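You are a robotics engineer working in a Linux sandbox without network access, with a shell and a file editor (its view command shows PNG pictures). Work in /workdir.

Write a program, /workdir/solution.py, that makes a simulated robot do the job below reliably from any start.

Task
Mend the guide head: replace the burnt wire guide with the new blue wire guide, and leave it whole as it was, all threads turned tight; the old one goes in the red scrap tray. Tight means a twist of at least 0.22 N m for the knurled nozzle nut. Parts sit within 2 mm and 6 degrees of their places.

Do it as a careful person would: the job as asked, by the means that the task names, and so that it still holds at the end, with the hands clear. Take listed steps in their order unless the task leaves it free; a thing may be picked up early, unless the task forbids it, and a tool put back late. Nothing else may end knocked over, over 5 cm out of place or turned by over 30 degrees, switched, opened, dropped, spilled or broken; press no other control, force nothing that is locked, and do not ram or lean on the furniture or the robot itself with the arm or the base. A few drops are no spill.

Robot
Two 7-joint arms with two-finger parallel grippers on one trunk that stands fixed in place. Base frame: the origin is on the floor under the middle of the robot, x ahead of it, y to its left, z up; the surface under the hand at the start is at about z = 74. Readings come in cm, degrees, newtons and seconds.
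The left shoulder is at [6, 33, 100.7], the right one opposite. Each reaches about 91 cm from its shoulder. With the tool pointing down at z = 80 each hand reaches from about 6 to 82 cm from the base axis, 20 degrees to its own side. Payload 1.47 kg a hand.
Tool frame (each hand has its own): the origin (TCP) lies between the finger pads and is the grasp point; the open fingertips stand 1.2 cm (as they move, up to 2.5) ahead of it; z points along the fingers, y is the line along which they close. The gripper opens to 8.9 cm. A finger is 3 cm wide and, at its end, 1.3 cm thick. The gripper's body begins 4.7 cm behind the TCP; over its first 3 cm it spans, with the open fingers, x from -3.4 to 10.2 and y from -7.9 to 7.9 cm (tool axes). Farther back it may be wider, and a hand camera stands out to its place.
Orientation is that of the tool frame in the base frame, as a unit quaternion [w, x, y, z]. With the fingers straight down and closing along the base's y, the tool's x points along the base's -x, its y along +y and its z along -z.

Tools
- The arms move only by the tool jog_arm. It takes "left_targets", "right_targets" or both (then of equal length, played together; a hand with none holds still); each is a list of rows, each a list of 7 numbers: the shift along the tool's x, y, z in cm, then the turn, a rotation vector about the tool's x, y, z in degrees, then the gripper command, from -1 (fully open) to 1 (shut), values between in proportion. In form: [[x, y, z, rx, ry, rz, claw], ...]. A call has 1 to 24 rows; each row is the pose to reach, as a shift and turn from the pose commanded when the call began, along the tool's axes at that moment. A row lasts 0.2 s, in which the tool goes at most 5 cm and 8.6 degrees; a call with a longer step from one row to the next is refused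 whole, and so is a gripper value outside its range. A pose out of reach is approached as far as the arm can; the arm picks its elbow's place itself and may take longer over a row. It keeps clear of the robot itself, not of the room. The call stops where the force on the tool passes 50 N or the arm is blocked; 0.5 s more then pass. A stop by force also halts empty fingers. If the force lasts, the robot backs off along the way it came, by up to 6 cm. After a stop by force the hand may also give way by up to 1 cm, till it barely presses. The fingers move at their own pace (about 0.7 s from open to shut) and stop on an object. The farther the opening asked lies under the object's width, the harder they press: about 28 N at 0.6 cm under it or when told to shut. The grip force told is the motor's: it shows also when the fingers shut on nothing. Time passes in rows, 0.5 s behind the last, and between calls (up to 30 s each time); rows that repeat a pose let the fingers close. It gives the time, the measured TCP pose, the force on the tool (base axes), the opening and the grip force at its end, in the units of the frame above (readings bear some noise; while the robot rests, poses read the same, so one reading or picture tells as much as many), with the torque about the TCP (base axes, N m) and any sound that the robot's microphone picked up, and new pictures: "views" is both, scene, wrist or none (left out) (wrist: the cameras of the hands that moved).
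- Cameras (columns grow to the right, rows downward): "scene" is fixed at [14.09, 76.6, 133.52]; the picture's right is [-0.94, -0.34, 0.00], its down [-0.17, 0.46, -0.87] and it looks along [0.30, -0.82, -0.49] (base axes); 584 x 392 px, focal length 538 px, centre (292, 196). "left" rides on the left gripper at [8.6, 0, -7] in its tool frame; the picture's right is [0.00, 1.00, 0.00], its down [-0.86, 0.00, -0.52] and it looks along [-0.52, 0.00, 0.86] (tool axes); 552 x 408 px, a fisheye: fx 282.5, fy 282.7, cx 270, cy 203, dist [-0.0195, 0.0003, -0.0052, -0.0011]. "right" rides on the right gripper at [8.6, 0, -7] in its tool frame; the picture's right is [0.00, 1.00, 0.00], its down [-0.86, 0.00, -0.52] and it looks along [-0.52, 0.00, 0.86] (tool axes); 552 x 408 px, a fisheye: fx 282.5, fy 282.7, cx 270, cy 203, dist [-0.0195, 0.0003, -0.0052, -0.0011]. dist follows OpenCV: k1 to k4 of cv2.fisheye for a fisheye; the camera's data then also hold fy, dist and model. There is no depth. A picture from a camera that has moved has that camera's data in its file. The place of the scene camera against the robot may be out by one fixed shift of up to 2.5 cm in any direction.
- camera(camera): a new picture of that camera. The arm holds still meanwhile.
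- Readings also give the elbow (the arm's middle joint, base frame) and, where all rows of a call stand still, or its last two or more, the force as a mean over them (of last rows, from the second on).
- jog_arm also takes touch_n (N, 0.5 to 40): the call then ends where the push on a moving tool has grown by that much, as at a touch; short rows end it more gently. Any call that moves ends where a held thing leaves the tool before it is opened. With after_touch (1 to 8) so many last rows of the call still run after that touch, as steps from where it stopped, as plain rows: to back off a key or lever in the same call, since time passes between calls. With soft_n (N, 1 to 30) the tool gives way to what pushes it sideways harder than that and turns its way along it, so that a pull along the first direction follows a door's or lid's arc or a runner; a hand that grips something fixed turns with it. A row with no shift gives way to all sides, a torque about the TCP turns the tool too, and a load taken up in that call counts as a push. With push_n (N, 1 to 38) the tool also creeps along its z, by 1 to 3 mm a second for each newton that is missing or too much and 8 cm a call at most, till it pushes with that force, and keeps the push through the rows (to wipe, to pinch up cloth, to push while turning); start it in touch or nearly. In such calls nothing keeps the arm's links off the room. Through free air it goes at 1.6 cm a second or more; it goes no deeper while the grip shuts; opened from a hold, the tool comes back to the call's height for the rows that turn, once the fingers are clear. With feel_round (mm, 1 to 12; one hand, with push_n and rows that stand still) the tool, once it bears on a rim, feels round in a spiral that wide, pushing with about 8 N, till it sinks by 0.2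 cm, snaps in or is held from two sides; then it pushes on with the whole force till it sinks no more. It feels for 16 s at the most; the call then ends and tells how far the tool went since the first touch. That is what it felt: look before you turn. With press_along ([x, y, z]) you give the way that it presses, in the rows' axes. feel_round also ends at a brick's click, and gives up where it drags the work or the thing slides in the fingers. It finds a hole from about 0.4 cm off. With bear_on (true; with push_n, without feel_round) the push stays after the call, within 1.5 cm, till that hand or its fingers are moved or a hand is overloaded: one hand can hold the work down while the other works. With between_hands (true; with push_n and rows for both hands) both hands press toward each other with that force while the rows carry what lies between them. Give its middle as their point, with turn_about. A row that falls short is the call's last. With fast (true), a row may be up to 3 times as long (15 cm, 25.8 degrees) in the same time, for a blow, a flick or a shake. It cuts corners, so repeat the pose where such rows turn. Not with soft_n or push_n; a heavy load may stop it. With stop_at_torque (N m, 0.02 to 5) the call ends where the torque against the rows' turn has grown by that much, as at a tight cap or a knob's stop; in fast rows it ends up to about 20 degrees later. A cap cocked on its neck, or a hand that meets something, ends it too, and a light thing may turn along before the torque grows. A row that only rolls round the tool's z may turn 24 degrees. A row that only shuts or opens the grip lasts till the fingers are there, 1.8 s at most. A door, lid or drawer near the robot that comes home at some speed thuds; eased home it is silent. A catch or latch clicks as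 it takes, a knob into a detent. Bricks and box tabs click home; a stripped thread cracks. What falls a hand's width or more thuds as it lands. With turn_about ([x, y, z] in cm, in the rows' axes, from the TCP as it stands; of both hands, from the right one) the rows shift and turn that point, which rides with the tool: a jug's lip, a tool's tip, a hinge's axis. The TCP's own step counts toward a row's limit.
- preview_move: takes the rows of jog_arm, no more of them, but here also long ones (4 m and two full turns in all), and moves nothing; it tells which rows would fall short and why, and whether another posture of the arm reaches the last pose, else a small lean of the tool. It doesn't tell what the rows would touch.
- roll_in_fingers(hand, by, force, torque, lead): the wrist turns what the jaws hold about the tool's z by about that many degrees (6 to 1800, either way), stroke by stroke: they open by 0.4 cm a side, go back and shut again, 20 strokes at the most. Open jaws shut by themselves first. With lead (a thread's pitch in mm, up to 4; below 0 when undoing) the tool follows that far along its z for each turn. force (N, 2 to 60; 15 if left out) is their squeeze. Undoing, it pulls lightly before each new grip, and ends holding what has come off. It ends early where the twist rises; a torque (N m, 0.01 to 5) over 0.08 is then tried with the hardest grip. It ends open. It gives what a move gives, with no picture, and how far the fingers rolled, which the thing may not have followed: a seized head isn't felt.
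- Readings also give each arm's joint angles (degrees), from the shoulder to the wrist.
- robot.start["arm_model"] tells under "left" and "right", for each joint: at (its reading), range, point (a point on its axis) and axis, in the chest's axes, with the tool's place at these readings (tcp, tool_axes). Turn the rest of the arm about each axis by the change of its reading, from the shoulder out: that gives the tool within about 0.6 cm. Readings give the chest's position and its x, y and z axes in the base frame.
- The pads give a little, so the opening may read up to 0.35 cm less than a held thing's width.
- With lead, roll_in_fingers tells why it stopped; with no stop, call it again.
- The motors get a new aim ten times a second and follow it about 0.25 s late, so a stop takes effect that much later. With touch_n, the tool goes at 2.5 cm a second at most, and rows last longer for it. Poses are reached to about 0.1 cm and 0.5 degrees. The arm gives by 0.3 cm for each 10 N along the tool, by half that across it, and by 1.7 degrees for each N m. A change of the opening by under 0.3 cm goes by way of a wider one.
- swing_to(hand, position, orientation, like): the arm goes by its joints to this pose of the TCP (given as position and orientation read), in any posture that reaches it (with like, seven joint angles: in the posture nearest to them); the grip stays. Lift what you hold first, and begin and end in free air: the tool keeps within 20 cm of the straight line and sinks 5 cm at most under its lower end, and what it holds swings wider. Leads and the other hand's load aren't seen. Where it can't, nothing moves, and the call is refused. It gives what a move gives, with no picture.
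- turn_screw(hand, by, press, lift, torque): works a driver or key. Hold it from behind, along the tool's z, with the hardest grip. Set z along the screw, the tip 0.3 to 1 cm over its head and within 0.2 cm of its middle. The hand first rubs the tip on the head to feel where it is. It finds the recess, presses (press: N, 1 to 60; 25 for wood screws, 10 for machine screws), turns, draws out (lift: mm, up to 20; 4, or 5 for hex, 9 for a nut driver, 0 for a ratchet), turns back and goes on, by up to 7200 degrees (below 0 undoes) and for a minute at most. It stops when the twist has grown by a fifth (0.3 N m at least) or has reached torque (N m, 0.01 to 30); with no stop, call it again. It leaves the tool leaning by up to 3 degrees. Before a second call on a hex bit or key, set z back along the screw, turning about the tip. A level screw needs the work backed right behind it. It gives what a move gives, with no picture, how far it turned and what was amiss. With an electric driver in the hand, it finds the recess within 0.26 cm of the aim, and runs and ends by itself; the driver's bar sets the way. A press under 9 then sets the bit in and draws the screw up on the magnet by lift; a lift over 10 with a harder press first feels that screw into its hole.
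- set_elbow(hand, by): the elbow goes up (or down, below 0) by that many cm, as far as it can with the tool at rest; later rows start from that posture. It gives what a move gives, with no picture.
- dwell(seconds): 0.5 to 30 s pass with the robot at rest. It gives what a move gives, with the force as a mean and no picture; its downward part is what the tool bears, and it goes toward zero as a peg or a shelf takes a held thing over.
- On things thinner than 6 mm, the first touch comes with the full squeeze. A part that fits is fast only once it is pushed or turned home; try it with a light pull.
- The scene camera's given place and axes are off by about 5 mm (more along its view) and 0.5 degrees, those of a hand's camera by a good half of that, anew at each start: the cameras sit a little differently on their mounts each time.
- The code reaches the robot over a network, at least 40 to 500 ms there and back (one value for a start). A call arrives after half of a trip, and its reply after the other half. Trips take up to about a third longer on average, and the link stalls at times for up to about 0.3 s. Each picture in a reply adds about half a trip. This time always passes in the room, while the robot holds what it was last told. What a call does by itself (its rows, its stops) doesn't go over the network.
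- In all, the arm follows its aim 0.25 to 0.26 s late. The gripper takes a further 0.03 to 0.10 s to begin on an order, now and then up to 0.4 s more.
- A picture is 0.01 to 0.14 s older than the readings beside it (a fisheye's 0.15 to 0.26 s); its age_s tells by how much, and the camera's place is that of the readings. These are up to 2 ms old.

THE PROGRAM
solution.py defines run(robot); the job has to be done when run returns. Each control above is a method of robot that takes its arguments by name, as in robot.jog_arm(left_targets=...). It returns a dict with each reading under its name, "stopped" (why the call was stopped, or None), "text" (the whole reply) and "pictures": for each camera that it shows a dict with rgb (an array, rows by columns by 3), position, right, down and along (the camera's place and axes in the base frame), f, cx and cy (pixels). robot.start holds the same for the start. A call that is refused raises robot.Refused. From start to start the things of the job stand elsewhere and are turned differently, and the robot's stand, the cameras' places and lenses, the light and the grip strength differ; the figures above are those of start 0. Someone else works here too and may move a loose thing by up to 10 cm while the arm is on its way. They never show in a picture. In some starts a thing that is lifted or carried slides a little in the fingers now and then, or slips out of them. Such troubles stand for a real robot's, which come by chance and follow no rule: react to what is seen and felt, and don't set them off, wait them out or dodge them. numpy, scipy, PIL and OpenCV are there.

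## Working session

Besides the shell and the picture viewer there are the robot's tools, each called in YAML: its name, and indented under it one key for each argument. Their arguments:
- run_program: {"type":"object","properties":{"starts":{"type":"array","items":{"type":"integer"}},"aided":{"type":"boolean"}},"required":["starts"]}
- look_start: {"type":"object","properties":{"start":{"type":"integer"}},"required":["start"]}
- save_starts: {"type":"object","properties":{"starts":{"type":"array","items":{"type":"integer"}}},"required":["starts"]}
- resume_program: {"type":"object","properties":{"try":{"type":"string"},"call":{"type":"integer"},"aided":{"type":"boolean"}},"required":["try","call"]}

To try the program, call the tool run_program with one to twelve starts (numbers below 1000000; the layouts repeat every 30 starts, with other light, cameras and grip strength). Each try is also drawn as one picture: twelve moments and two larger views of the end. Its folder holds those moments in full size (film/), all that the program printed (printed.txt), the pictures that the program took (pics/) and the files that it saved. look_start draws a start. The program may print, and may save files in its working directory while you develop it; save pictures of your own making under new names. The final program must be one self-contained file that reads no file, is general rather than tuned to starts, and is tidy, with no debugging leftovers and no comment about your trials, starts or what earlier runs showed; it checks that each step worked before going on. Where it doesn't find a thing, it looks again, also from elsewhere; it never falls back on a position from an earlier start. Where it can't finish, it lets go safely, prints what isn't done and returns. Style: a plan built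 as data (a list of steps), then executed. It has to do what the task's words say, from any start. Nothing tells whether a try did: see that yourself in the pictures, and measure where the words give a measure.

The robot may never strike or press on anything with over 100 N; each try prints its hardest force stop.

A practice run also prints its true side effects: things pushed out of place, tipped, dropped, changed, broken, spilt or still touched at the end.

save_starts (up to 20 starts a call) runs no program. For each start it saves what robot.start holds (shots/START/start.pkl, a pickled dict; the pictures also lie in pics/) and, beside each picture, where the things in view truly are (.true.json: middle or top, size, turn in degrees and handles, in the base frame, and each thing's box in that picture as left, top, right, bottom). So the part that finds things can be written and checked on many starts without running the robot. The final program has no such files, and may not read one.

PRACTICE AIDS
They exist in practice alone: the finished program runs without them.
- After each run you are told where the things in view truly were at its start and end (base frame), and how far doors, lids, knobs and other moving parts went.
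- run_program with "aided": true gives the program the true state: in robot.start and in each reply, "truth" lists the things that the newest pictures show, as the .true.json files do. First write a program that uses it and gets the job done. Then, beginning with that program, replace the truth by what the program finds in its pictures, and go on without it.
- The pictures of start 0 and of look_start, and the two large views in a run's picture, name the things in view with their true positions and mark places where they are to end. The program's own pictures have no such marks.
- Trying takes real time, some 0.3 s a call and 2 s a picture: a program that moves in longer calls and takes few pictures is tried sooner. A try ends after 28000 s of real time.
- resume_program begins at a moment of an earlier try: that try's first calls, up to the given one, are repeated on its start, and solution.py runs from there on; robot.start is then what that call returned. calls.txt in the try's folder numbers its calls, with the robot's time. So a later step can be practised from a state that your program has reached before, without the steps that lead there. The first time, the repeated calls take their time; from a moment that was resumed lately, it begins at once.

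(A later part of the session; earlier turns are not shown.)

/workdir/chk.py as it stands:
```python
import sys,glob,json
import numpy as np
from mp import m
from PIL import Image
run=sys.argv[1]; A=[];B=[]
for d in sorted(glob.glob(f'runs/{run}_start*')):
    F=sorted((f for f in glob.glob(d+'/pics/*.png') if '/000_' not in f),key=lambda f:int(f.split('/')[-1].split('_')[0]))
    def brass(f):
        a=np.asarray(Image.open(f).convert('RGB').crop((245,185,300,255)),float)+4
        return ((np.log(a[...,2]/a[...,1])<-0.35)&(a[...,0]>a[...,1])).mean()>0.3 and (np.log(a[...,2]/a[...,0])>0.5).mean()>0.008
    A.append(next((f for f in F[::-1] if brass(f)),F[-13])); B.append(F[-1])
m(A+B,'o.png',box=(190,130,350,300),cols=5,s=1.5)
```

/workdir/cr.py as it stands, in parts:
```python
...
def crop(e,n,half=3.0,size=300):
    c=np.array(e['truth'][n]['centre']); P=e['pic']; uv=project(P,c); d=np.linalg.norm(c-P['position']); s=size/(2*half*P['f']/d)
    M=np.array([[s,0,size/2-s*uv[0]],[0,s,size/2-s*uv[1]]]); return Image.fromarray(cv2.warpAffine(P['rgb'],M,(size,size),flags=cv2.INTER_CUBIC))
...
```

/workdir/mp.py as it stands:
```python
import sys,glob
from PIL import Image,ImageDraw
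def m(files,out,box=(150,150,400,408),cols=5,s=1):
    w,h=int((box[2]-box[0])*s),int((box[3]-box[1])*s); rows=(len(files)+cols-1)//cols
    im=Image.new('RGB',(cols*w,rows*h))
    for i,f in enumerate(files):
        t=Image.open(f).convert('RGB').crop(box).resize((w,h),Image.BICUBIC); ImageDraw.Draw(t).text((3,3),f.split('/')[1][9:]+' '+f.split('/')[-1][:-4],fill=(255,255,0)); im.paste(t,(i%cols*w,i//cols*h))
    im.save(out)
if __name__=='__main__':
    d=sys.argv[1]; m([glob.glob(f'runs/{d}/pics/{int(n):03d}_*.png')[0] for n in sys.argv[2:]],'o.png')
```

View /workdir/o.png

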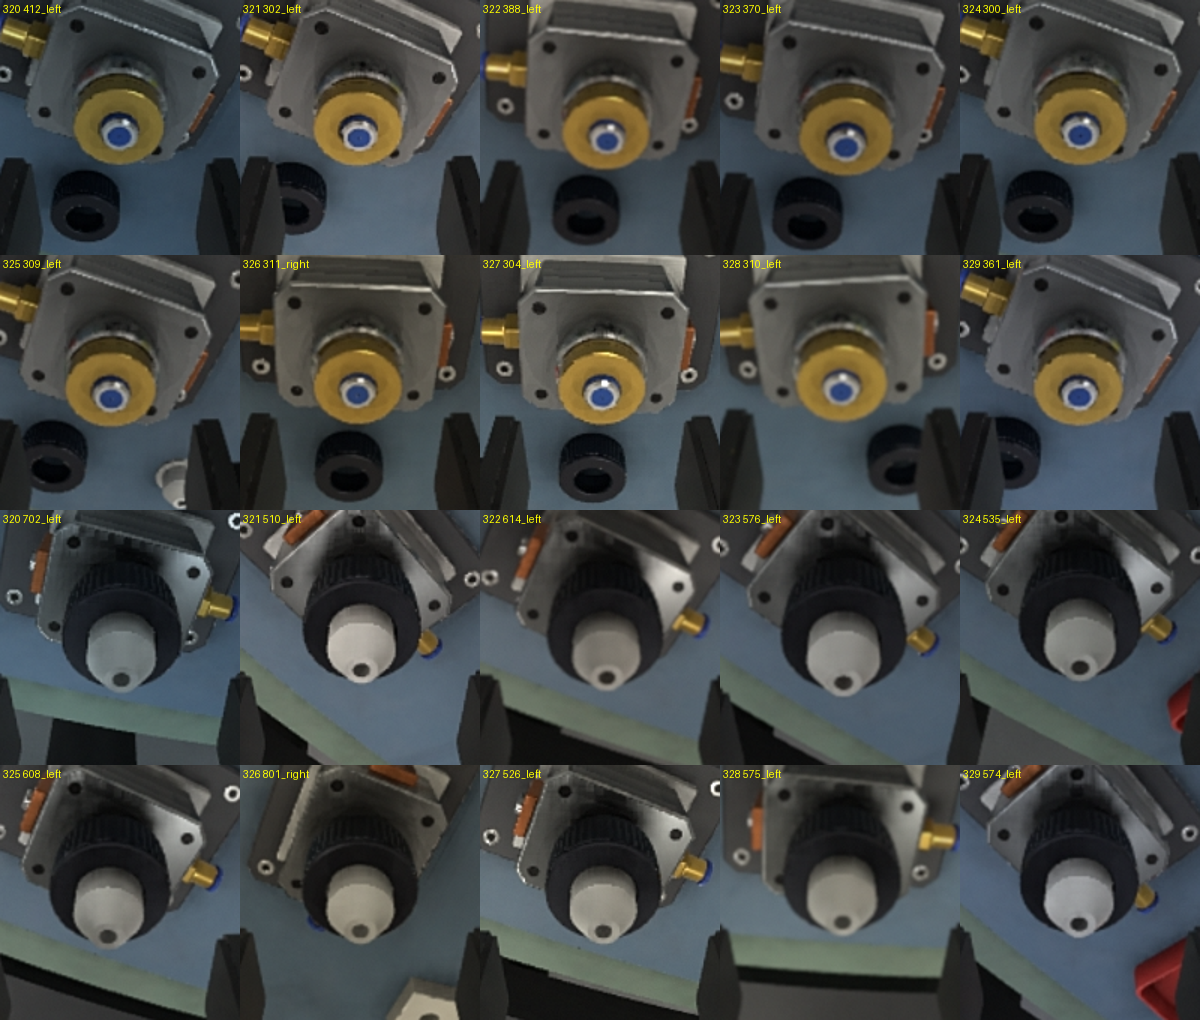

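run_program:
  starts: [330,331,332,333,334,335,336,337,338,339]

```text
start 330: the program ran to its end; ended at 1251 s after 760 calls; force stops 0; side effects: none; picture: runs/040_start330/film.png
truly, at the start (base frame, cm): blue wire guide middle [41.0, 16.8, 76.4], turned -138.0 degrees; jet nozzle middle [33.0, 13.0, 85.3], turned -90.0 degrees; knurled nozzle nut middle [33.0, 13.0, 83.3], turned -90.0 degrees; red scrap tray top [53.6, -1.5, 75.2], turned -2.0 degrees; guide head middle [33.0, 13.0, 78.9], turned -90.0 degrees; red scrap tray middle [53.7, -1.5, 76.0], turned -2.0 degrees; guide kit board middle [37.0, 13.0, 75.4], turned -90.0 degrees
truly, at the end (base frame, cm): jet nozzle middle [33.0, 13.0, 85.3], turned -94.0 degrees; knurled nozzle nut middle [33.0, 13.0, 83.3], turned 50.0 degrees; burnt wire guide middle [54.5, -1.7, 76.5], turned -14.0 degrees; red scrap tray top [54.0, -1.5, 75.1], turned 0.0 degrees; guide head middle [33.0, 13.0, 78.9], turned -92.0 degrees; guide kit board middle [37.0, 13.0, 75.4], turned -90.0 degrees; red scrap tray middle [54.1, -1.5, 76.0], turned 0.0 degrees; brown mailer left front ear middle [25.1, -55.0, 74.1], turned to -0.0 degrees (shut 90.0, open 0.0); brown mailer left wall top middle [33.1, -50.8, 74.1], turned to 0.0 degrees (shut 90.0, open 0.0); brown mailer left outer wall middle [33.1, -54.0, 74.1], turned to -0.0 degrees (shut 90.0, open 0.0); brown mailer left inner wall middle [33.1, -47.6, 74.1], turned to 0.0 degrees (shut 90.0, open 0.0); brown mailer front wall middle [25.0, -66.0, 74.1], turned to -0.0 degrees (shut 90.0, open 0.0); blue parts case middle [29.0, -36.0, 74.8], turned -8.0 degrees; brown mailer left back ear middle [41.1, -54.9, 74.1], turned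 to 0.0 degrees (shut 90.0, open 0.0); brown mailer middle [33.1, -66.0, 74.1], turned -90.0 degrees; brown mailer back wall middle [41.3, -66.0, 74.1], turned to -0.0 degrees (shut 90.0, open 0.0)
truly, parts that move: brown mailer left front ear turns from 90 (shut) to 0 (open) degrees: -0 at the start, -0 to -0 on the way, -0 at the end; brown mailer left wall top turns from 90 (shut) to 0 (open) degrees: 0 at the start, 0 to 0 on the way, 0 at the end; brown mailer left outer wall turns from 90 (shut) to 0 (open) degrees: -0 at the start, -0 to -0 on the way, -0 at the end; brown mailer left inner wall turns from 90 (shut) to 0 (open) degrees: 0 at the start, 0 to 0 on the way, 0 at the end; brown mailer front wall turns from 90 (shut) to 0 (open) degrees: -0 at the start, -0 to -0 on the way, -0 at the end; brown mailer left back ear turns from 90 (shut) to 0 (open) degrees: 0 at the start, 0 to 0 on the way, 0 at the end; brown mailer back wall turns from 90 (shut) to 0 (open) degrees: -0 at the start, -0 to -0 on the way, -0 at the end
The nut bears 0.28 N m.
Done: the new guide is in the head and the burnt one in the tray.

start 331: the program ran to its end; ended at 807 s after 575 calls; force stops 0; side effects: none; picture: runs/040_start331/film.png
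truly, at the start (base frame, cm): blue wire guide middle [51.5, -5.4, 76.4], turned 108.0 degrees; jet nozzle middle [33.0, 8.0, 85.3], turned -90.0 degrees; knurled nozzle nut middle [33.0, 8.0, 83.3], turned -90.0 degrees; red scrap tray top [34.2, -5.9, 75.4], turned 75.0 degrees; red scrap tray middle [34.2, -5.9, 76.2], turned 75.0 degrees; guide head middle [33.0, 8.0, 78.9], turned -90.0 degrees; guide kit board middle [37.0, 8.0, 75.4], turned -90.0 degrees
truly, at the end (base frame, cm): blue wire guide middle [33.0, 8.0, 82.8], turned 129.0 degrees; jet nozzle middle [33.0, 8.0, 85.3], turned -91.0 degrees; knurled nozzle nut middle [33.0, 8.0, 83.3], turned 28.0 degrees; burnt wire guide middle [34.1, -6.0, 76.8], turned -103.0 degrees; red scrap tray top [34.2, -5.9, 75.4], turned 75.0 degrees; guide head middle [33.0, 8.0, 78.9], turned -91.0 degrees; guide kit board middle [37.0, 8.0, 75.4], turned -90.0 degrees; red scrap tray middle [34.2, -5.9, 76.2], turned 75.0 degrees; guide head leaflet middle [69.7, 17.8, 87.3], turned -97.0 degrees
The nut bears 0.32 N m.
Done: the new guide is in the head and the burnt one in the tray.

start 332: the program ran to its end; ended at 1221 s after 749 calls; force stops 0; side effects: none; picture: runs/040_start332/film.png
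truly, at the start (base frame, cm): blue wire guide middle [50.4, -3.7, 76.4], turned 100.0 degrees; jet nozzle middle [33.0, 3.0, 85.3], turned -90.0 degrees; knurled nozzle nut middle [33.0, 3.0, 83.3], turned -90.0 degrees; red scrap tray top [31.0, -14.0, 75.4], turned -90.0 degrees; guide head middle [33.0, 3.0, 78.9], turned -90.0 degrees; red scrap tray middle [31.0, -14.0, 76.2], turned -90.0 degrees; guide kit board middle [37.0, 3.0, 75.4], turned -90.0 degrees; guide head leaflet middle [69.2, 8.3, 87.3], turned -90.0 degrees; red parts case middle [43.0, -45.5, 74.8], turned 7.0 degrees; blue parts case middle [29.0, -46.0, 74.8], turned -8.0 degrees
truly, at the end (base frame, cm): blue wire guide middle [32.9, 3.0, 82.8], turned 116.0 degrees; jet nozzle middle [32.9, 3.0, 85.3], turned -93.0 degrees; knurled nozzle nut middle [32.9, 3.0, 83.3], turned -124.0 degrees; burnt wire guide middle [31.0, -14.0, 76.8], turned -90.0 degrees; red scrap tray top [31.0, -14.0, 75.4], turned -90.0 degrees; guide head middle [32.9, 3.0, 78.9], turned -92.0 degrees; guide kit board middle [37.0, 3.0, 75.4], turned -90.0 degrees; red scrap tray middle [31.0, -14.0, 76.2], turned -90.0 degrees; guide head leaflet middle [69.2, 8.3, 87.3], turned -90.0 degrees
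truly, parts that move: brown mailer left inner wall turns from 90 (shut) to 0 (open) degrees: 0 at the start, 0 to 0 on the way, 0 at the end
The nut bears 0.33 N m.
Done: the new guide is in the head and the burnt one in the tray.

start 333: the program ran to its end; ended at 1697 s after 975 calls; force stops 0; side effects: none; picture: runs/040_start333/film.png
truly, at the start (base frame, cm): blue wire guide middle [68.6, 3.1, 76.4], turned -23.0 degrees; jet nozzle middle [67.2, -6.4, 85.3], turned -45.0 degrees; knurled nozzle nut middle [67.2, -6.4, 83.3], turned -45.0 degrees; red scrap tray top [81.7, 2.0, 75.4], turned -57.0 degrees
truly, at the end (base frame, cm): blue wire guide middle [67.1, -6.5, 82.8], turned -31.0 degrees; jet nozzle middle [67.1, -6.4, 85.3], turned -75.0 degrees; knurled nozzle nut middle [67.1, -6.4, 83.3], turned 54.0 degrees; burnt wire guide middle [80.6, 1.4, 76.4], turned 163.0 degrees; red scrap tray top [81.7, 1.9, 75.4], turned -57.0 degrees; guide head middle [67.1, -6.4, 78.9], turned -47.0 degrees; guide kit board middle [70.0, -3.6, 75.4], turned -45.0 degrees; red scrap tray middle [81.7, 1.9, 76.2], turned -57.0 degrees; guide head leaflet middle [101.5, 16.3, 87.3], turned -53.0 degrees
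survey: the head is out of reach
set aside nozzle nut: something holds the hand down
set aside jet nozzle: the jet nozzle is not where it was
fit blue wire guide: the part left the fingers
fit nozzle nut: the part left the fingers
The nut bears 0.29 N m.
Done: the new guide is in the head and the burnt one in the tray.

start 334: the program ran to its end; ended at 1176 s after 670 calls; force stops 0; side effects: none; picture: runs/040_start334/film.png
truly, at the start (base frame, cm): blue wire guide middle [47.8, -1.1, 76.4], turned -76.0 degrees; jet nozzle middle [38.0, 8.0, 85.3], turned -90.0 degrees; knurled nozzle nut middle [38.0, 8.0, 83.3], turned -90.0 degrees; red scrap tray top [57.8, -6.8, 75.3], turned -120.0 degrees; guide head middle [38.0, 8.0, 78.9], turned -90.0 degrees; guide kit board middle [42.0, 8.0, 75.4], turned -90.0 degrees; guide head leaflet middle [76.6, 10.9, 87.3], turned -86.0 degrees
truly, at the end (base frame, cm): jet nozzle middle [37.9, 8.0, 85.3], turned -93.0 degrees; knurled nozzle nut middle [37.9, 8.0, 83.3], turned 95.0 degrees; burnt wire guide middle [62.0, -4.7, 75.7], turned 54.0 degrees; red scrap tray top [58.1, -6.8, 75.2], turned -120.0 degrees; guide head middle [37.9, 8.0, 78.9], turned -92.0 degrees; guide kit board middle [42.0, 8.0, 75.4], turned -90.0 degrees; red scrap tray middle [58.2, -6.8, 76.1], turned -120.0 degrees; brown mailer left front ear middle [30.1, -60.0, 74.1], turned to -0.0 degrees (shut 90.0, open 0.0); blue parts case middle [34.0, -41.0, 74.8], turned -8.0 degrees; brown mailer left inner wall middle [38.1, -52.6, 74.1], turned to 0.0 degrees (shut 90.0, open 0.0); brown mailer left wall top middle [38.1, -55.7, 74.1], turned to 0.0 degrees (shut 90.0, open 0.0); brown mailer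 left outer wall middle [38.1, -59.0, 74.1], turned to -0.0 degrees (shut 90.0, open 0.0); brown mailer front wall middle [30.0, -71.0, 74.1], turned to -0.0 degrees (shut 90.0, open 0.0); guide head leaflet middle [76.6, 10.9, 87.3], turned -86.0 degrees; brown mailer left back ear middle [46.1, -59.9, 74.1], turned to 0.0 degrees (shut 90.0, open 0.0); brown mailer middle [38.1, -71.0, 74.1], turned -90.0 degrees
truly, parts that move: brown mailer left front ear turns from 90 (shut) to 0 (open) degrees: -0 at the start, -0 to -0 on the way, -0 at the end; brown mailer left inner wall turns from 90 (shut) to 0 (open) degrees: 0 at the start, 0 to 0 on the way, 0 at the end; brown mailer left wall top turns from 90 (shut) to 0 (open) degrees: 0 at the start, 0 to 0 on the way, 0 at the end; brown mailer left outer wall turns from 90 (shut) to 0 (open) degrees: -0 at the start, -0 to -0 on the way, -0 at the end; brown mailer front wall turns from 90 (shut) to 0 (open) degrees: -0 at the start, -0 to -0 on the way, -0 at the end; brown mailer left back ear turns from 90 (shut) to 0 (open) degrees: 0 at the start, 0 to 0 on the way, 0 at the end
The nut bears 0.35 N m.
Done: the new guide is in the head and the burnt one in the tray.

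start 335: the program ran to its end; ended at 909 s after 562 calls; force stops 0; side effects: none; picture: runs/040_start335/film.png
truly, at the start (base frame, cm): blue wire guide middle [45.5, 8.2, 76.4], turned -2.0 degrees; jet nozzle middle [33.0, 8.0, 85.3], turned -90.0 degrees; knurled nozzle nut middle [33.0, 8.0, 83.3], turned -90.0 degrees; red scrap tray top [42.6, -14.9, 75.4], turned -127.0 degrees; red scrap tray middle [42.6, -14.9, 76.2], turned -127.0 degrees; guide head middle [33.0, 8.0, 78.9], turned -90.0 degrees; guide kit board middle [37.0, 8.0, 75.4], turned -90.0 degrees
truly, at the end (base frame, cm): blue wire guide middle [33.0, 8.0, 82.8], turned 7.0 degrees; jet nozzle middle [33.0, 8.0, 85.3], turned -90.0 degrees; knurled nozzle nut middle [33.0, 8.0, 83.3], turned 29.0 degrees; burnt wire guide middle [42.7, -14.9, 76.8], turned -136.0 degrees; red scrap tray top [42.6, -14.9, 75.4], turned -127.0 degrees; guide head middle [33.0, 8.0, 78.9], turned -91.0 degrees; guide kit board middle [37.0, 8.0, 75.4], turned -90.0 degrees; red scrap tray middle [42.6, -14.9, 76.2], turned -127.0 degrees; guide head leaflet middle [69.0, 20.0, 87.3], turned -84.0 degrees
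truly, parts that move: brown mailer left inner wall turns from 90 (shut) to 0 (open) degrees: 0 at the start, 0 to 0 on the way, 0 at the end; brown mailer left wall top turns from 90 (shut) to 0 (open) degrees: 0 at the start, 0 to 0 on the way, 0 at the end
The nut bears 0.31 N m.
Done: the new guide is in the head and the burnt one in the tray.

start 336: the program ran to its end; ended at 760 s after 482 calls; force stops 0; side effects: none; picture: runs/040_start336/film.png
truly, at the start (base frame, cm): blue wire guide middle [53.1, -0.9, 76.4], turned -175.0 degrees; jet nozzle middle [38.0, 3.0, 85.3], turned -90.0 degrees; knurled nozzle nut middle [38.0, 3.0, 83.3], turned -90.0 degrees; red scrap tray top [36.5, -10.6, 75.4], turned -86.0 degrees; red scrap tray middle [36.5, -10.6, 76.2], turned -86.0 degrees; guide head middle [38.0, 3.0, 78.9], turned -90.0 degrees; guide kit board middle [42.0, 3.0, 75.4], turned -90.0 degrees
truly, at the end (base frame, cm): jet nozzle middle [38.0, 3.0, 85.3], turned -89.0 degrees; knurled nozzle nut middle [38.0, 3.0, 83.3], turned -145.0 degrees; burnt wire guide middle [36.5, -10.7, 76.8], turned -87.0 degrees; red scrap tray top [36.5, -10.6, 75.4], turned -86.0 degrees; guide head middle [38.0, 3.0, 78.9], turned -90.0 degrees; guide kit board middle [42.0, 3.0, 75.4], turned -90.0 degrees; red scrap tray middle [36.5, -10.6, 76.2], turned -86.0 degrees; blue parts case middle [34.0, -46.0, 74.8], turned -8.0 degrees; brown mailer left inner wall middle [38.1, -57.6, 74.1], turned to 0.0 degrees (shut 90.0, open 0.0); brown mailer left front ear middle [30.1, -65.0, 74.1], turned to -0.0 degrees (shut 90.0, open 0.0); brown mailer left wall top middle [38.1, -60.7, 74.1], turned to 0.0 degrees (shut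 90.0, open 0.0); brown mailer left outer wall middle [38.1, -64.0, 74.1], turned to -0.0 degrees (shut 90.0, open 0.0); guide head leaflet middle [74.7, 1.0, 87.3], turned -79.0 degrees; red parts case middle [48.0, -45.5, 74.8], turned 7.0 degrees; brown mailer left back ear middle [46.1, -64.9, 74.1], turned to 0.0 degrees (shut 90.0, open 0.0); brown mailer front wall middle [30.0, -76.0, 74.1], turned to -0.0 degrees (shut 90.0, open 0.0)
truly, parts that move: brown mailer left inner wall turns from 90 (shut) to 0 (open) degrees: 0 at the start, 0 to 0 on the way, 0 at the end; brown mailer left front ear turns from 90 (shut) to 0 (open) degrees: -0 at the start, -0 to -0 on the way, -0 at the end; brown mailer left wall top turns from 90 (shut) to 0 (open) degrees: 0 at the start, 0 to 0 on the way, 0 at the end; brown mailer left outer wall turns from 90 (shut) to 0 (open) degrees: -0 at the start, -0 to -0 on the way, -0 at the end; brown mailer left back ear turns from 90 (shut) to 0 (open) degrees: 0 at the start, 0 to 0 on the way, 0 at the end; brown mailer front wall turns from 90 (shut) to 0 (open) degrees: -0 at the start, -0 to -0 on the way, -0 at the end
The nut bears 0.30 N m.
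Done: the new guide is in the head and the burnt one in the tray.

start 337: the program ran to its end; ended at 983 s after 661 calls; force stops 0; side effects: none; picture: runs/040_start337/film.png
truly, at the start (base frame, cm): blue wire guide middle [58.8, -2.9, 76.4], turned -172.0 degrees; jet nozzle middle [43.0, 13.0, 85.3], turned -90.0 degrees; knurled nozzle nut middle [43.0, 13.0, 83.3], turned -90.0 degrees; red scrap tray top [44.9, -1.6, 75.4], turned -132.0 degrees; red scrap tray middle [44.9, -1.6, 76.2], turned -132.0 degrees; guide head middle [43.0, 13.0, 78.9], turned -90.0 degrees; guide kit board middle [47.0, 13.0, 75.4], turned -90.0 degrees; blue parts case middle [39.0, -36.0, 74.8], turned -8.0 degrees; red parts case middle [53.0, -35.5, 74.8], turned 7.0 degrees
truly, at the end (base frame, cm): jet nozzle middle [43.0, 13.0, 85.3], turned -92.0 degrees; knurled nozzle nut middle [43.0, 13.0, 83.3], turned 83.0 degrees; burnt wire guide middle [45.0, -1.9, 76.8], turned 17.0 degrees; red scrap tray top [44.9, -1.6, 75.4], turned -132.0 degrees; guide head middle [43.0, 13.0, 78.9], turned -92.0 degrees; guide kit board middle [47.0, 13.0, 75.4], turned -90.0 degrees; red scrap tray middle [44.9, -1.6, 76.2], turned -132.0 degrees; brown mailer left front ear middle [35.1, -54.9, 74.1], turned to -0.0 degrees (shut 90.0, open 0.0); brown mailer front wall middle [35.0, -66.0, 74.1], turned to -0.0 degrees (shut 90.0, open 0.0); brown mailer left wall top middle [43.1, -50.7, 74.1], turned to 0.0 degrees (shut 90.0, open 0.0); brown mailer left outer wall middle [43.1, -54.0, 74.1], turned to -0.0 degrees (shut 90.0, open 0.0); brown mailer left inner wall middle [43.1, -47.6, 74.1], turned to 0.0 degrees (shut 90.0, open 0.0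); guide head leaflet middle [79.5, 22.2, 87.3], turned -74.0 degrees; blue parts case middle [39.0, -36.0, 74.8], turned -8.0 degrees; brown mailer middle [43.1, -66.0, 74.1], turned -90.0 degrees; brown mailer left back ear middle [51.1, -54.9, 74.1], turned to 0.0 degrees (shut 90.0, open 0.0)
truly, parts that move: brown mailer left front ear turns from 90 (shut) to 0 (open) degrees: -0 at the start, -0 to -0 on the way, -0 at the end; brown mailer front wall turns from 90 (shut) to 0 (open) degrees: -0 at the start, -0 to -0 on the way, -0 at the end; brown mailer left wall top turns from 90 (shut) to 0 (open) degrees: 0 at the start, 0 to 0 on the way, 0 at the end; brown mailer left outer wall turns from 90 (shut) to 0 (open) degrees: -0 at the start, -0 to -0 on the way, -0 at the end; brown mailer left inner wall turns from 90 (shut) to 0 (open) degrees: 0 at the start, 0 to 0 on the way, 0 at the end; brown mailer left back ear turns from 90 (shut) to 0 (open) degrees: 0 at the start, 0 to 0 on the way, 0 at the end; brown mailer right front ear turns from 90 (shut) to 0 (open) degrees: -0 at the start, -0 to -0 on the way, -0 at the end
The nut bears 0.34 N m.
Done: the new guide is in the head and the burnt one in the tray.

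start 338: the program ran to its end; ended at 817 s after 532 calls; force stops 0; side effects: none; picture: runs/040_start338/film.png
truly, at the start (base frame, cm): blue wire guide middle [43.5, 8.2, 76.4], turned 17.0 degrees; jet nozzle middle [33.0, 8.0, 85.3], turned -90.0 degrees; knurled nozzle nut middle [33.0, 8.0, 83.3], turned -90.0 degrees; red scrap tray top [34.8, -8.7, 75.4], turned 30.0 degrees; red scrap tray middle [34.8, -8.7, 76.2], turned 30.0 degrees; guide head middle [33.0, 8.0, 78.9], turned -90.0 degrees; guide kit board middle [37.0, 8.0, 75.4], turned -90.0 degrees
truly, at the end (base frame, cm): blue wire guide middle [33.1, 8.0, 82.8], turned 37.0 degrees; jet nozzle middle [33.0, 8.0, 85.3], turned 48.0 degrees; knurled nozzle nut middle [33.0, 8.0, 83.3], turned 32.0 degrees; burnt wire guide middle [34.8, -8.8, 76.8], turned -152.0 degrees; red scrap tray top [34.8, -8.7, 75.4], turned 30.0 degrees; guide head middle [33.0, 8.0, 78.9], turned -90.0 degrees; guide kit board middle [37.0, 8.0, 75.4], turned -90.0 degrees; red scrap tray middle [34.8, -8.7, 76.2], turned 30.0 degrees; guide head leaflet middle [70.6, 7.8, 87.3], turned -87.0 degrees
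truly, parts that move: brown mailer left inner wall turns from 90 (shut) to 0 (open) degrees: 0 at the start, 0 to 0 on the way, 0 at the end
fit jet nozzle: the jet nozzle is not where it was
The nut bears 0.32 N m.
Done: the new guide is in the head and the burnt one in the tray.

start 339: the program ran to its end; ended at 1313 s after 770 calls; force stops 0; side effects: none; picture: runs/040_start339/film.png
truly, at the start (base frame, cm): blue wire guide middle [34.3, -8.3, 76.4], turned 178.0 degrees; jet nozzle middle [33.0, 8.0, 85.3], turned -90.0 degrees; knurled nozzle nut middle [33.0, 8.0, 83.3], turned -90.0 degrees; red scrap tray top [53.0, -4.6, 75.3], turned 108.0 degrees; guide head middle [33.0, 8.0, 78.9], turned -90.0 degrees; red scrap tray middle [53.1, -4.6, 76.1], turned 108.0 degrees; guide kit board middle [37.0, 8.0, 75.4], turned -90.0 degrees; red parts case middle [43.0, -40.5, 74.8], turned 7.0 degrees; blue parts case middle [29.0, -41.0, 74.8], turned -8.0 degrees
truly, at the end (base frame, cm): blue wire guide middle [33.1, 7.9, 82.8], turned -167.0 degrees; jet nozzle middle [33.1, 7.9, 85.3], turned -91.0 degrees; knurled nozzle nut middle [33.1, 8.0, 83.3], turned -80.0 degrees; burnt wire guide middle [56.8, -7.5, 75.7], turned -59.0 degrees; red scrap tray top [53.4, -4.6, 75.2], turned 108.0 degrees; guide head middle [33.1, 8.0, 78.9], turned -92.0 degrees; guide kit board middle [37.0, 8.0, 75.4], turned -90.0 degrees; red scrap tray middle [53.6, -4.6, 76.0], turned 108.0 degrees
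truly, parts that move: brown mailer left inner wall turns from 90 (shut) to 0 (open) degrees: 0 at the start, 0 to 0 on the way, 0 at the end
fit nozzle nut: the nozzle nut is not where it was
The nut bears 0.31 N m.
Done: the new guide is in the head and the burnt one in the tray.
```

```bash
cd /workdir; python chk.py 040; python - <<'E'
from PIL import Image
a=[Image.open(f'runs/040_start{s}/film.png').crop((0,600,1280,1000)) for s in (334,339)]
im=Image.new('RGB',(1280,800)); [im.paste(x,(0,400*i)) for i,x in enumerate(a)]; im.save('o2.png')
E
```

```text
(no output)
```

View /workdir/o2.png

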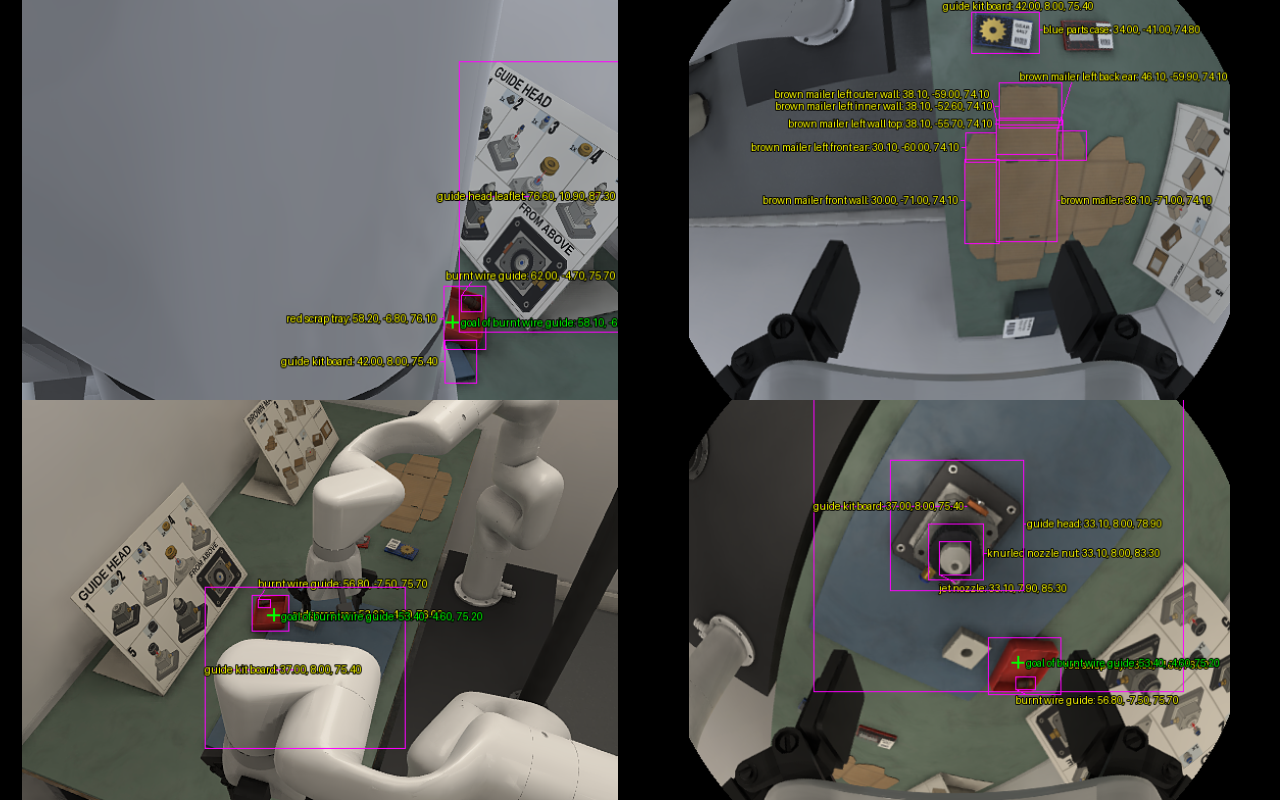

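View /workdir/o.png

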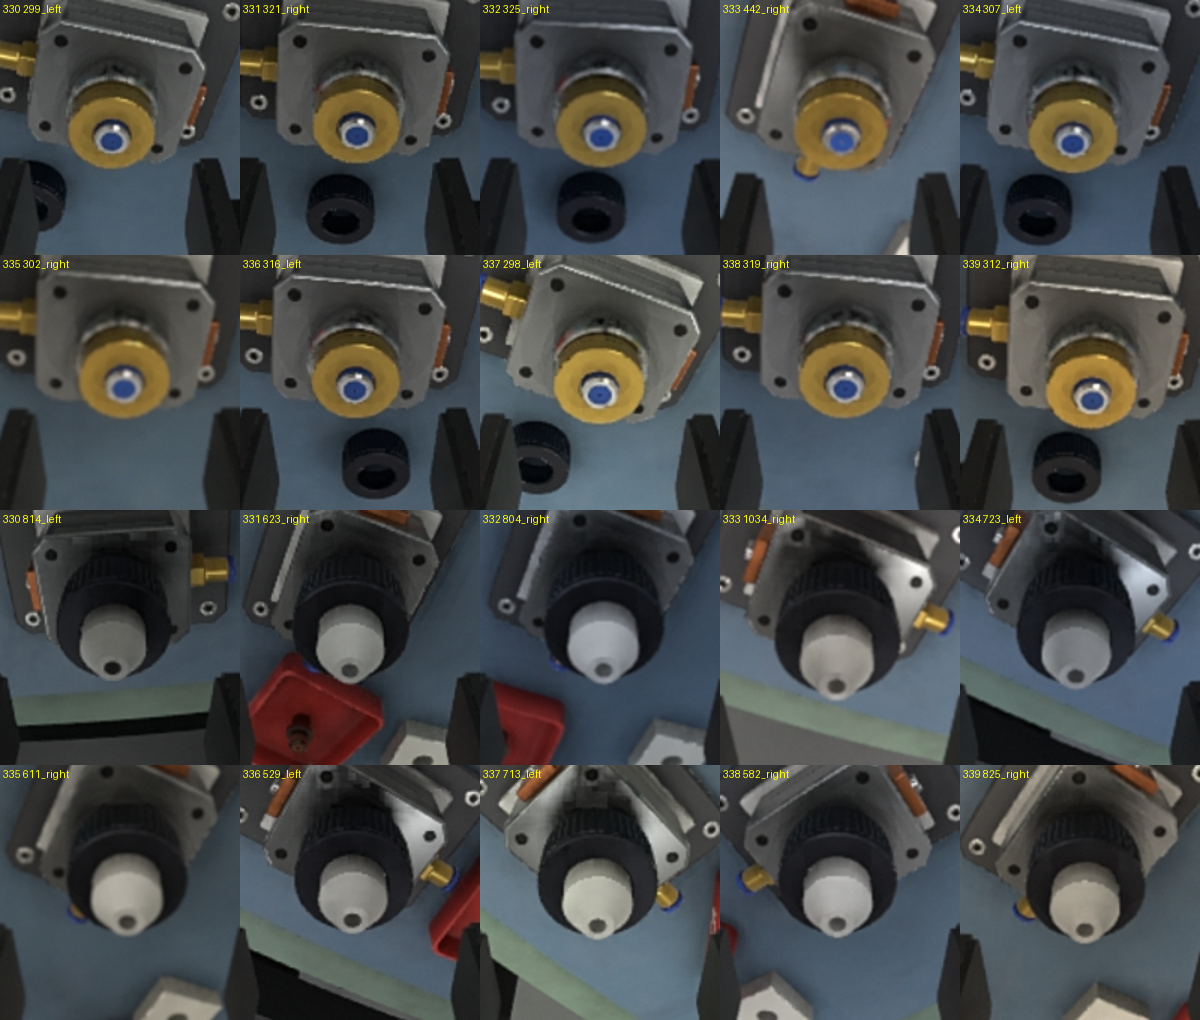

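```bash
cd /workdir; ls runs/040_start333/pics | grep png | sed 's/_.*//' | sort -n | tr '\n' ' '; python - <<'E'
import glob
from mp import m
F=sorted((f for f in glob.glob('runs/040_start333/pics/*right.png') if '/000_' not in f),key=lambda f:int(f.split('/')[-1].split('_')[0]))
m(F[11:31],'o.png',box=(130,60,420,350),cols=5,s=0.85)
E
sed -n '95,135p' runs/040_start333/calls.txt | tr '\n' ';' | sed 's/ s jog_arm//g'
```

```text
000 000 000 004 011 013 016 018 021 028 030 033 038 041 043 046 049 056 063 069 077 081 159 162 164 166 168 174 179 183 191 196 198 201 203 205 211 215 220 227 231 255 258 268 276 283 286 309 313 318 325 328 345 347 349 351 353 358 362 366 372 376 387 393 402 406 412 415 425 430 438 442 450 453 474 479 484 492 496 506 516 524 528 534 537 549 551 553 555 557 562 567 571 575 578 589 598 607 1034 95 206.2;96 208.0;97 211.4;98 212.6;99 213.8;100 215.1;101 216.3;102 217.5;103 219.2;104 220.5;105 224.5;106 226.3;107 227.6;108 230.8;109 232.1;110 233.3;111 234.6;112 235.8;113 237.1;114 239.0;115 240.2;116 244.6;117 246.9;118 249.1;119 251.8;120 253.0;121 255.0;122 260.2;123 261.7;124 263.2;125 264.4;126 267.1;127 269.4;128 270.7;129 272.9;130 273.9;131 275.6;132 276.6;133 280.0;134 281.1;135 284.4;
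```

View /workdir/o.png

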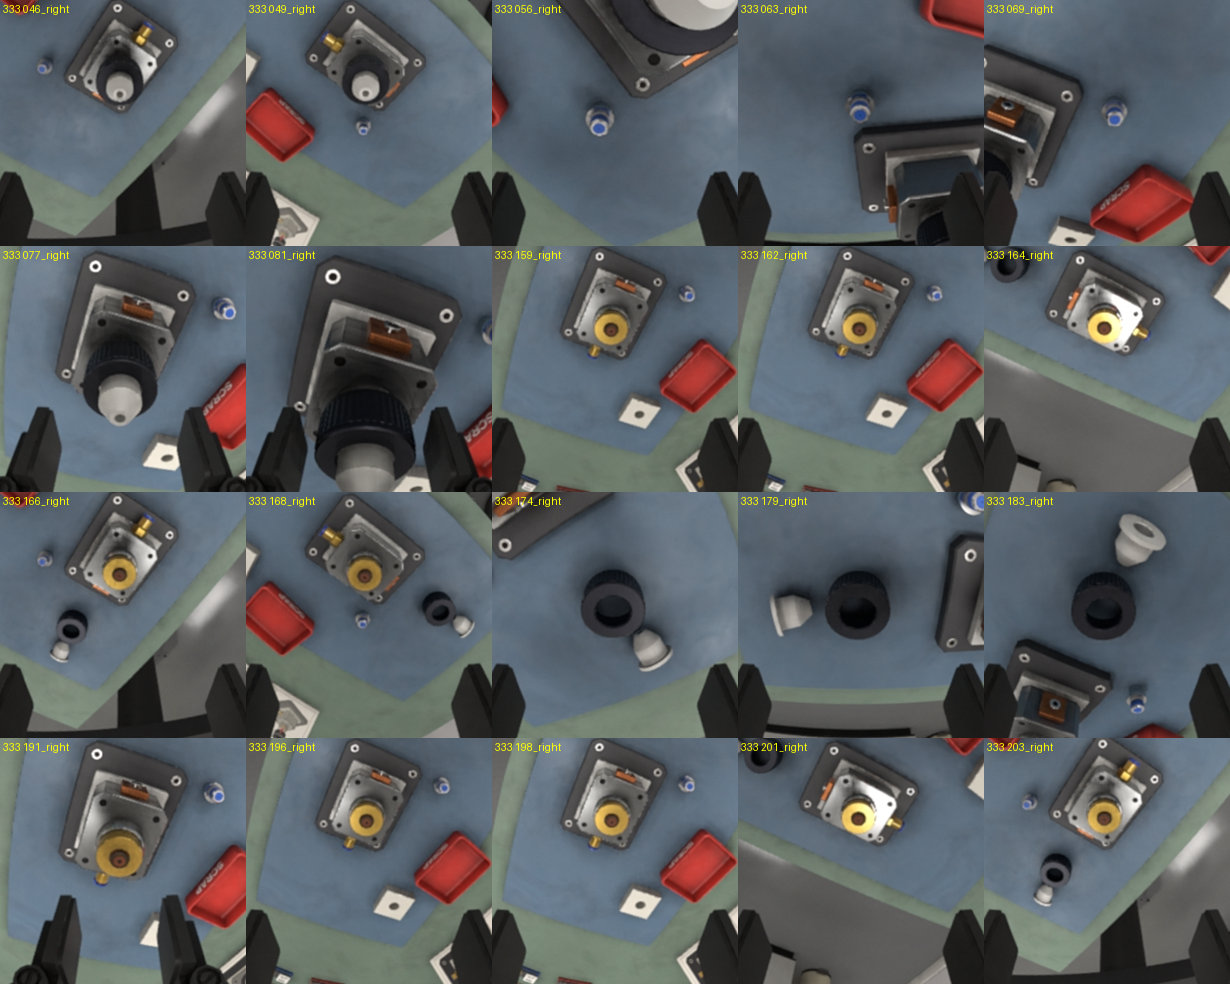

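```bash
cd /workdir; ls -d runs/0[2-4]* | awk -F'[/_]' '$2>=21' | wc -l; grep -H "holds the hand down\|set aside jet nozzle: the jet nozzle is not\|set aside retaining ring: the retaining ring is not\|scrap burnt wire guide: the burnt wire guide is not where\|does not go in\|does not sit" runs/0[2-4]*/printed.txt | sed 's/runs.//; s/.printed.txt//' | awk -F_ '$1>=21' | uniq -c; sed -n '135,160p' runs/040_start333/calls.txt | tr '\n' ';' | sed 's/ s jog_arm//g'; cat cq.py
```

```text
120
      1 021_start10:set aside nozzle nut: something holds the hand down
      1 021_start8:set aside nozzle nut: something holds the hand down
      3 028_start10:set aside nozzle nut: something holds the hand down
      1 028_start11:set aside nozzle nut: something holds the hand down
      1 028_start20:set aside nozzle nut: something holds the hand down
      1 029_start12:set aside jet nozzle: the jet nozzle is not in sight
      1 032_start317:set aside nozzle nut: something holds the hand down
      1 038_start33:fit retaining ring: the retaining ring does not go in
      1 038_start33:fit retaining ring: the retaining ring does not sit in its place
      1 039_start322:fit retaining ring: the retaining ring does not go in
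      1 040_start333:set aside nozzle nut: something holds the hand down
      1 040_start333:set aside jet nozzle: the jet nozzle is not where it was
135 284.4;136 285.6;137 288.9;138 290.0;139 306.2;140 308.2;141 313.4;142 315.5;143 316.6;144 317.9;145 321.9;146 323.0;147 324.2;148 325.6;149 329.8;150 330.8;151 331.8;152 337.1;153 339.7;154 341.1;155 343.1;156 344.1;157 345.4;158 346.4;159 349.4;160 350.8;import pickle,numpy as np,sys
d,side,a,b=sys.argv[1],sys.argv[2],int(sys.argv[3]),int(sys.argv[4])
st,calls=pickle.load(open(f'runs/{d}/calls.pkl','rb'))
for i in range(a,b):
    n,k,c=calls[i]
    kk=' '.join(f'{x}={y}' if 'targets' not in x else f'{len(y)}x{np.round(y[-1],1).tolist()}' for x,y in k.items() if x!='views')
    print(i+1,kk,'|',c[side+'_position'],'F',c[side+'_contact_force'],'T',c[side+'_torque'][2],'w',c[side+'_width'],(c['stopped'] or '')[:40],c.get('sound') or '')
```

```bash
cd /workdir; for d in 028_start11 028_start20 032_start317; do grep -B3 -A1 -m1 "holds the hand" runs/$d/out.txt | cut -c1-100; n=$(grep -A1 -m1 "holds the hand" runs/$d/out.txt | tail -1 | sed 's/^\[\([0-9]*\)\].*/\1/'); side=$(grep -m1 -o "take \(left\|right\)" runs/$d/out.txt | cut -d' ' -f2); python cq.py $d $side $((n-6)) $((n+3)) | cut -c1-190; done
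```

```text
    [131] slide nut 2 0.20 q 0.48 moved [ 0.03 -0.04  0.  ] err [ 0.03 -0.02  0.03] true tilt 0
    hold [-0.    0.    2.62] w 4.48
  [135] put [44.44  8.01 77.66] twist 200.01 pitch -0.76
>> set aside nozzle nut: something holds the hand down
[136] t 264.70 recover right 
131 1x[0.0, 0.0, 0.0, 0.0, 0.0, 0.0, -0.4] | [33.04, 8.04, 85.12] F [0.1, -0.2, 0.5] T -0.01 w 6.09  
132 2x[0.0, -0.1, -0.1, 0.0, 0.0, -0.0, -0.4] | [33.01, 8.01, 85.24] F [-0.8, 0.0, -0.9] T -0.01 w 6.09  
133 2x[-0.0, -0.0, 0.0, 0.0, 0.0, -0.0, -0.4] | [33.01, 8.01, 85.23] F [-0.8, 0.1, -0.2] T 0.01 w 6.09  
134 1x[0.0, 0.0, 0.0, 0.0, 0.0, 0.0, 1.0] | [33.03, 8.02, 85.12] F [0.2, 0.0, 0.0] T 0.01 w 4.48  
135 2x[0.0, 0.0, 0.0, 0.0, 0.0, 0.0, 1.0] | [33.03, 8.02, 85.12] F [-0.3, 0.2, 0.3] T -0.02 w 4.48  
136 9x[-0.0, -0.0, -2.5, -0.1, -0.0, 0.0, 1.0] touch_n=7 | [33.03, 8.03, 85.11] F [0.4, -0.2, -0.8] T 0.0 w 4.48 stopped in row 3 (right hand): the force 
137 9x[-0.0, -0.0, -2.5, -0.1, -0.0, 0.0, 1.0] touch_n=7 | [33.03, 8.0, 85.11] F [0.1, -0.4, -0.5] T 0.01 w 4.48 stopped in row 3 (right hand): the force 
138 22x[-0.0, 0.0, 6.5, -0.1, 0.0, -0.0, 1.0] touch_n=3 | [33.06, 8.04, 85.11] F [0.6, 0.6, 1.0] T -0.01 w 4.48 stopped in row 2 (right hand): the force 
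139 1x[0.0, 0.0, 0.0, 0.0, 0.0, 0.0, -0.4] | [33.06, 8.04, 85.1] F [0.4, 0.3, 0.0] T 0.01 w 6.11  
    [127] slide nut 2 0.20 q 0.47 moved [ 0.02 -0.01  0.  ] err [ 0.01 -0.02 -0.02] true tilt 0
    hold [-0.06  0.    2.73] w 4.45
  [133] put [64.48 10.43 77.75] twist 110.02 pitch -0.92
>> set aside nozzle nut: something holds the hand down
[134] t 255.20 recover left 
129 2x[0.1, 0.0, -0.0, 0.2, 0.0, 0.0, -0.4] | [52.99, 8.03, 85.21] F [-0.2, -0.7, -0.1] T 0.02 w 6.1  
130 2x[-0.0, -0.1, 0.1, -0.3, -0.2, 0.0, -0.4] | [53.01, 7.92, 85.12] F [0.7, -0.7, 0.5] T 0.04 w 6.1  
131 2x[-0.0, 0.1, -0.0, 0.2, 0.0, 0.0, -0.4] | [52.99, 7.96, 85.16] F [-0.4, 0.6, 0.5] T 0.0 w 6.1  
132 1x[0.0, 0.0, 0.0, 0.0, 0.0, 0.0, 1.0] | [52.95, 7.96, 85.18] F [0.3, 0.1, -0.1] T 0.02 w 4.45  
133 2x[0.0, 0.0, 0.0, 0.0, 0.0, 0.0, 1.0] | [52.95, 7.96, 85.18] F [0.1, 0.0, 0.4] T 0.05 w 4.45  
134 9x[-0.0, -0.0, -2.5, -0.1, -0.0, 0.0, 1.0] touch_n=7 | [52.95, 7.96, 85.18] F [-0.5, -1.1, 0.7] T 0.01 w 4.45 stopped in row 3 (left hand): the force  
135 9x[-0.0, -0.0, -2.5, -0.1, -0.0, 0.0, 1.0] touch_n=7 | [52.96, 8.02, 87.66] F [1.3, -0.9, -0.7] T 0.01 w 4.45  
136 3x[0.0, -0.1, -3.1, -0.1, -0.0, 0.0, 1.0] | [52.96, 7.93, 90.72] F [0.0, 0.0, -1.1] T 0.0 w 4.45  
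137 10x[-11.6, -2.0, 0.1, -0.6, -0.1, -66.9, 1.0] | [64.48, 10.33, 90.68] F [0.4, -0.2, -0.7] T 0.0 w 4.45  
    hold [-0.03  0.    2.62] w 4.47
[94] t 169.70 set_aside left nozzle nut
  [94] put [44.49 -4.96 77.63] twist 200.00 pitch 0.00
>> set aside nozzle nut: something holds the hand down
[95] t 171.30 recover left 
90 2x[-0.0, 0.1, 0.0, -0.2, 0.0, -0.3, -0.3] | [32.95, -1.89, 85.1] F [0.2, -0.2, -0.4] T -0.03 w 5.71  
91 1x[0.0, 0.0, 0.0, 0.0, 0.0, 0.0, 1.0] | [32.97, -1.99, 85.14] F [-0.3, 0.3, -0.3] T 0.01 w 4.44  
92 2x[0.0, 0.0, 0.0, 0.0, 0.0, 0.0, 1.0] | [32.97, -1.99, 85.14] F [-0.2, 0.3, 0.5] T 0.0 w 4.44  
93 16x[0.0, 0.0, -0.1, 0.0, 0.0, -240.0, 1.0] | [33.0, -1.94, 85.19] F [-0.5, 0.9, 1.6] T 0.0 w 4.44  
94 8x[0.0, -0.0, -0.7, -0.0, 0.0, -0.0, 1.0] touch_n=4 | [32.9, -1.94, 85.9] F [0.3, 0.0, -0.8] T -0.04 w 4.44  
95 9x[0.0, 0.0, -2.5, 0.0, 0.0, 0.0, 1.0] touch_n=7 | [33.01, -2.0, 86.71] F [-0.4, 0.4, -1.0] T -0.04 w 4.44 stopped in row 5 (left hand): the force  
96 9x[0.0, 0.0, -2.5, 0.1, 0.0, 0.0, 1.0] touch_n=7 | [32.99, -2.0, 86.71] F [-1.1, -0.5, -0.8] T 0.01 w 4.44 stopped in row 3 (left hand): the force  
97 22x[-0.0, -0.0, 6.4, 0.1, 0.0, 0.0, 1.0] touch_n=3 | [32.98, -1.97, 86.71] F [-0.7, 0.8, -0.3] T 0.02 w 4.44 stopped in row 3 (left hand): the force  
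98 1x[0.0, 0.0, 0.0, 0.0, 0.0, 0.0, -0.4] | [32.95, -1.87, 86.71] F [0.2, -0.4, 0.9] T -0.01 w 6.08  
```

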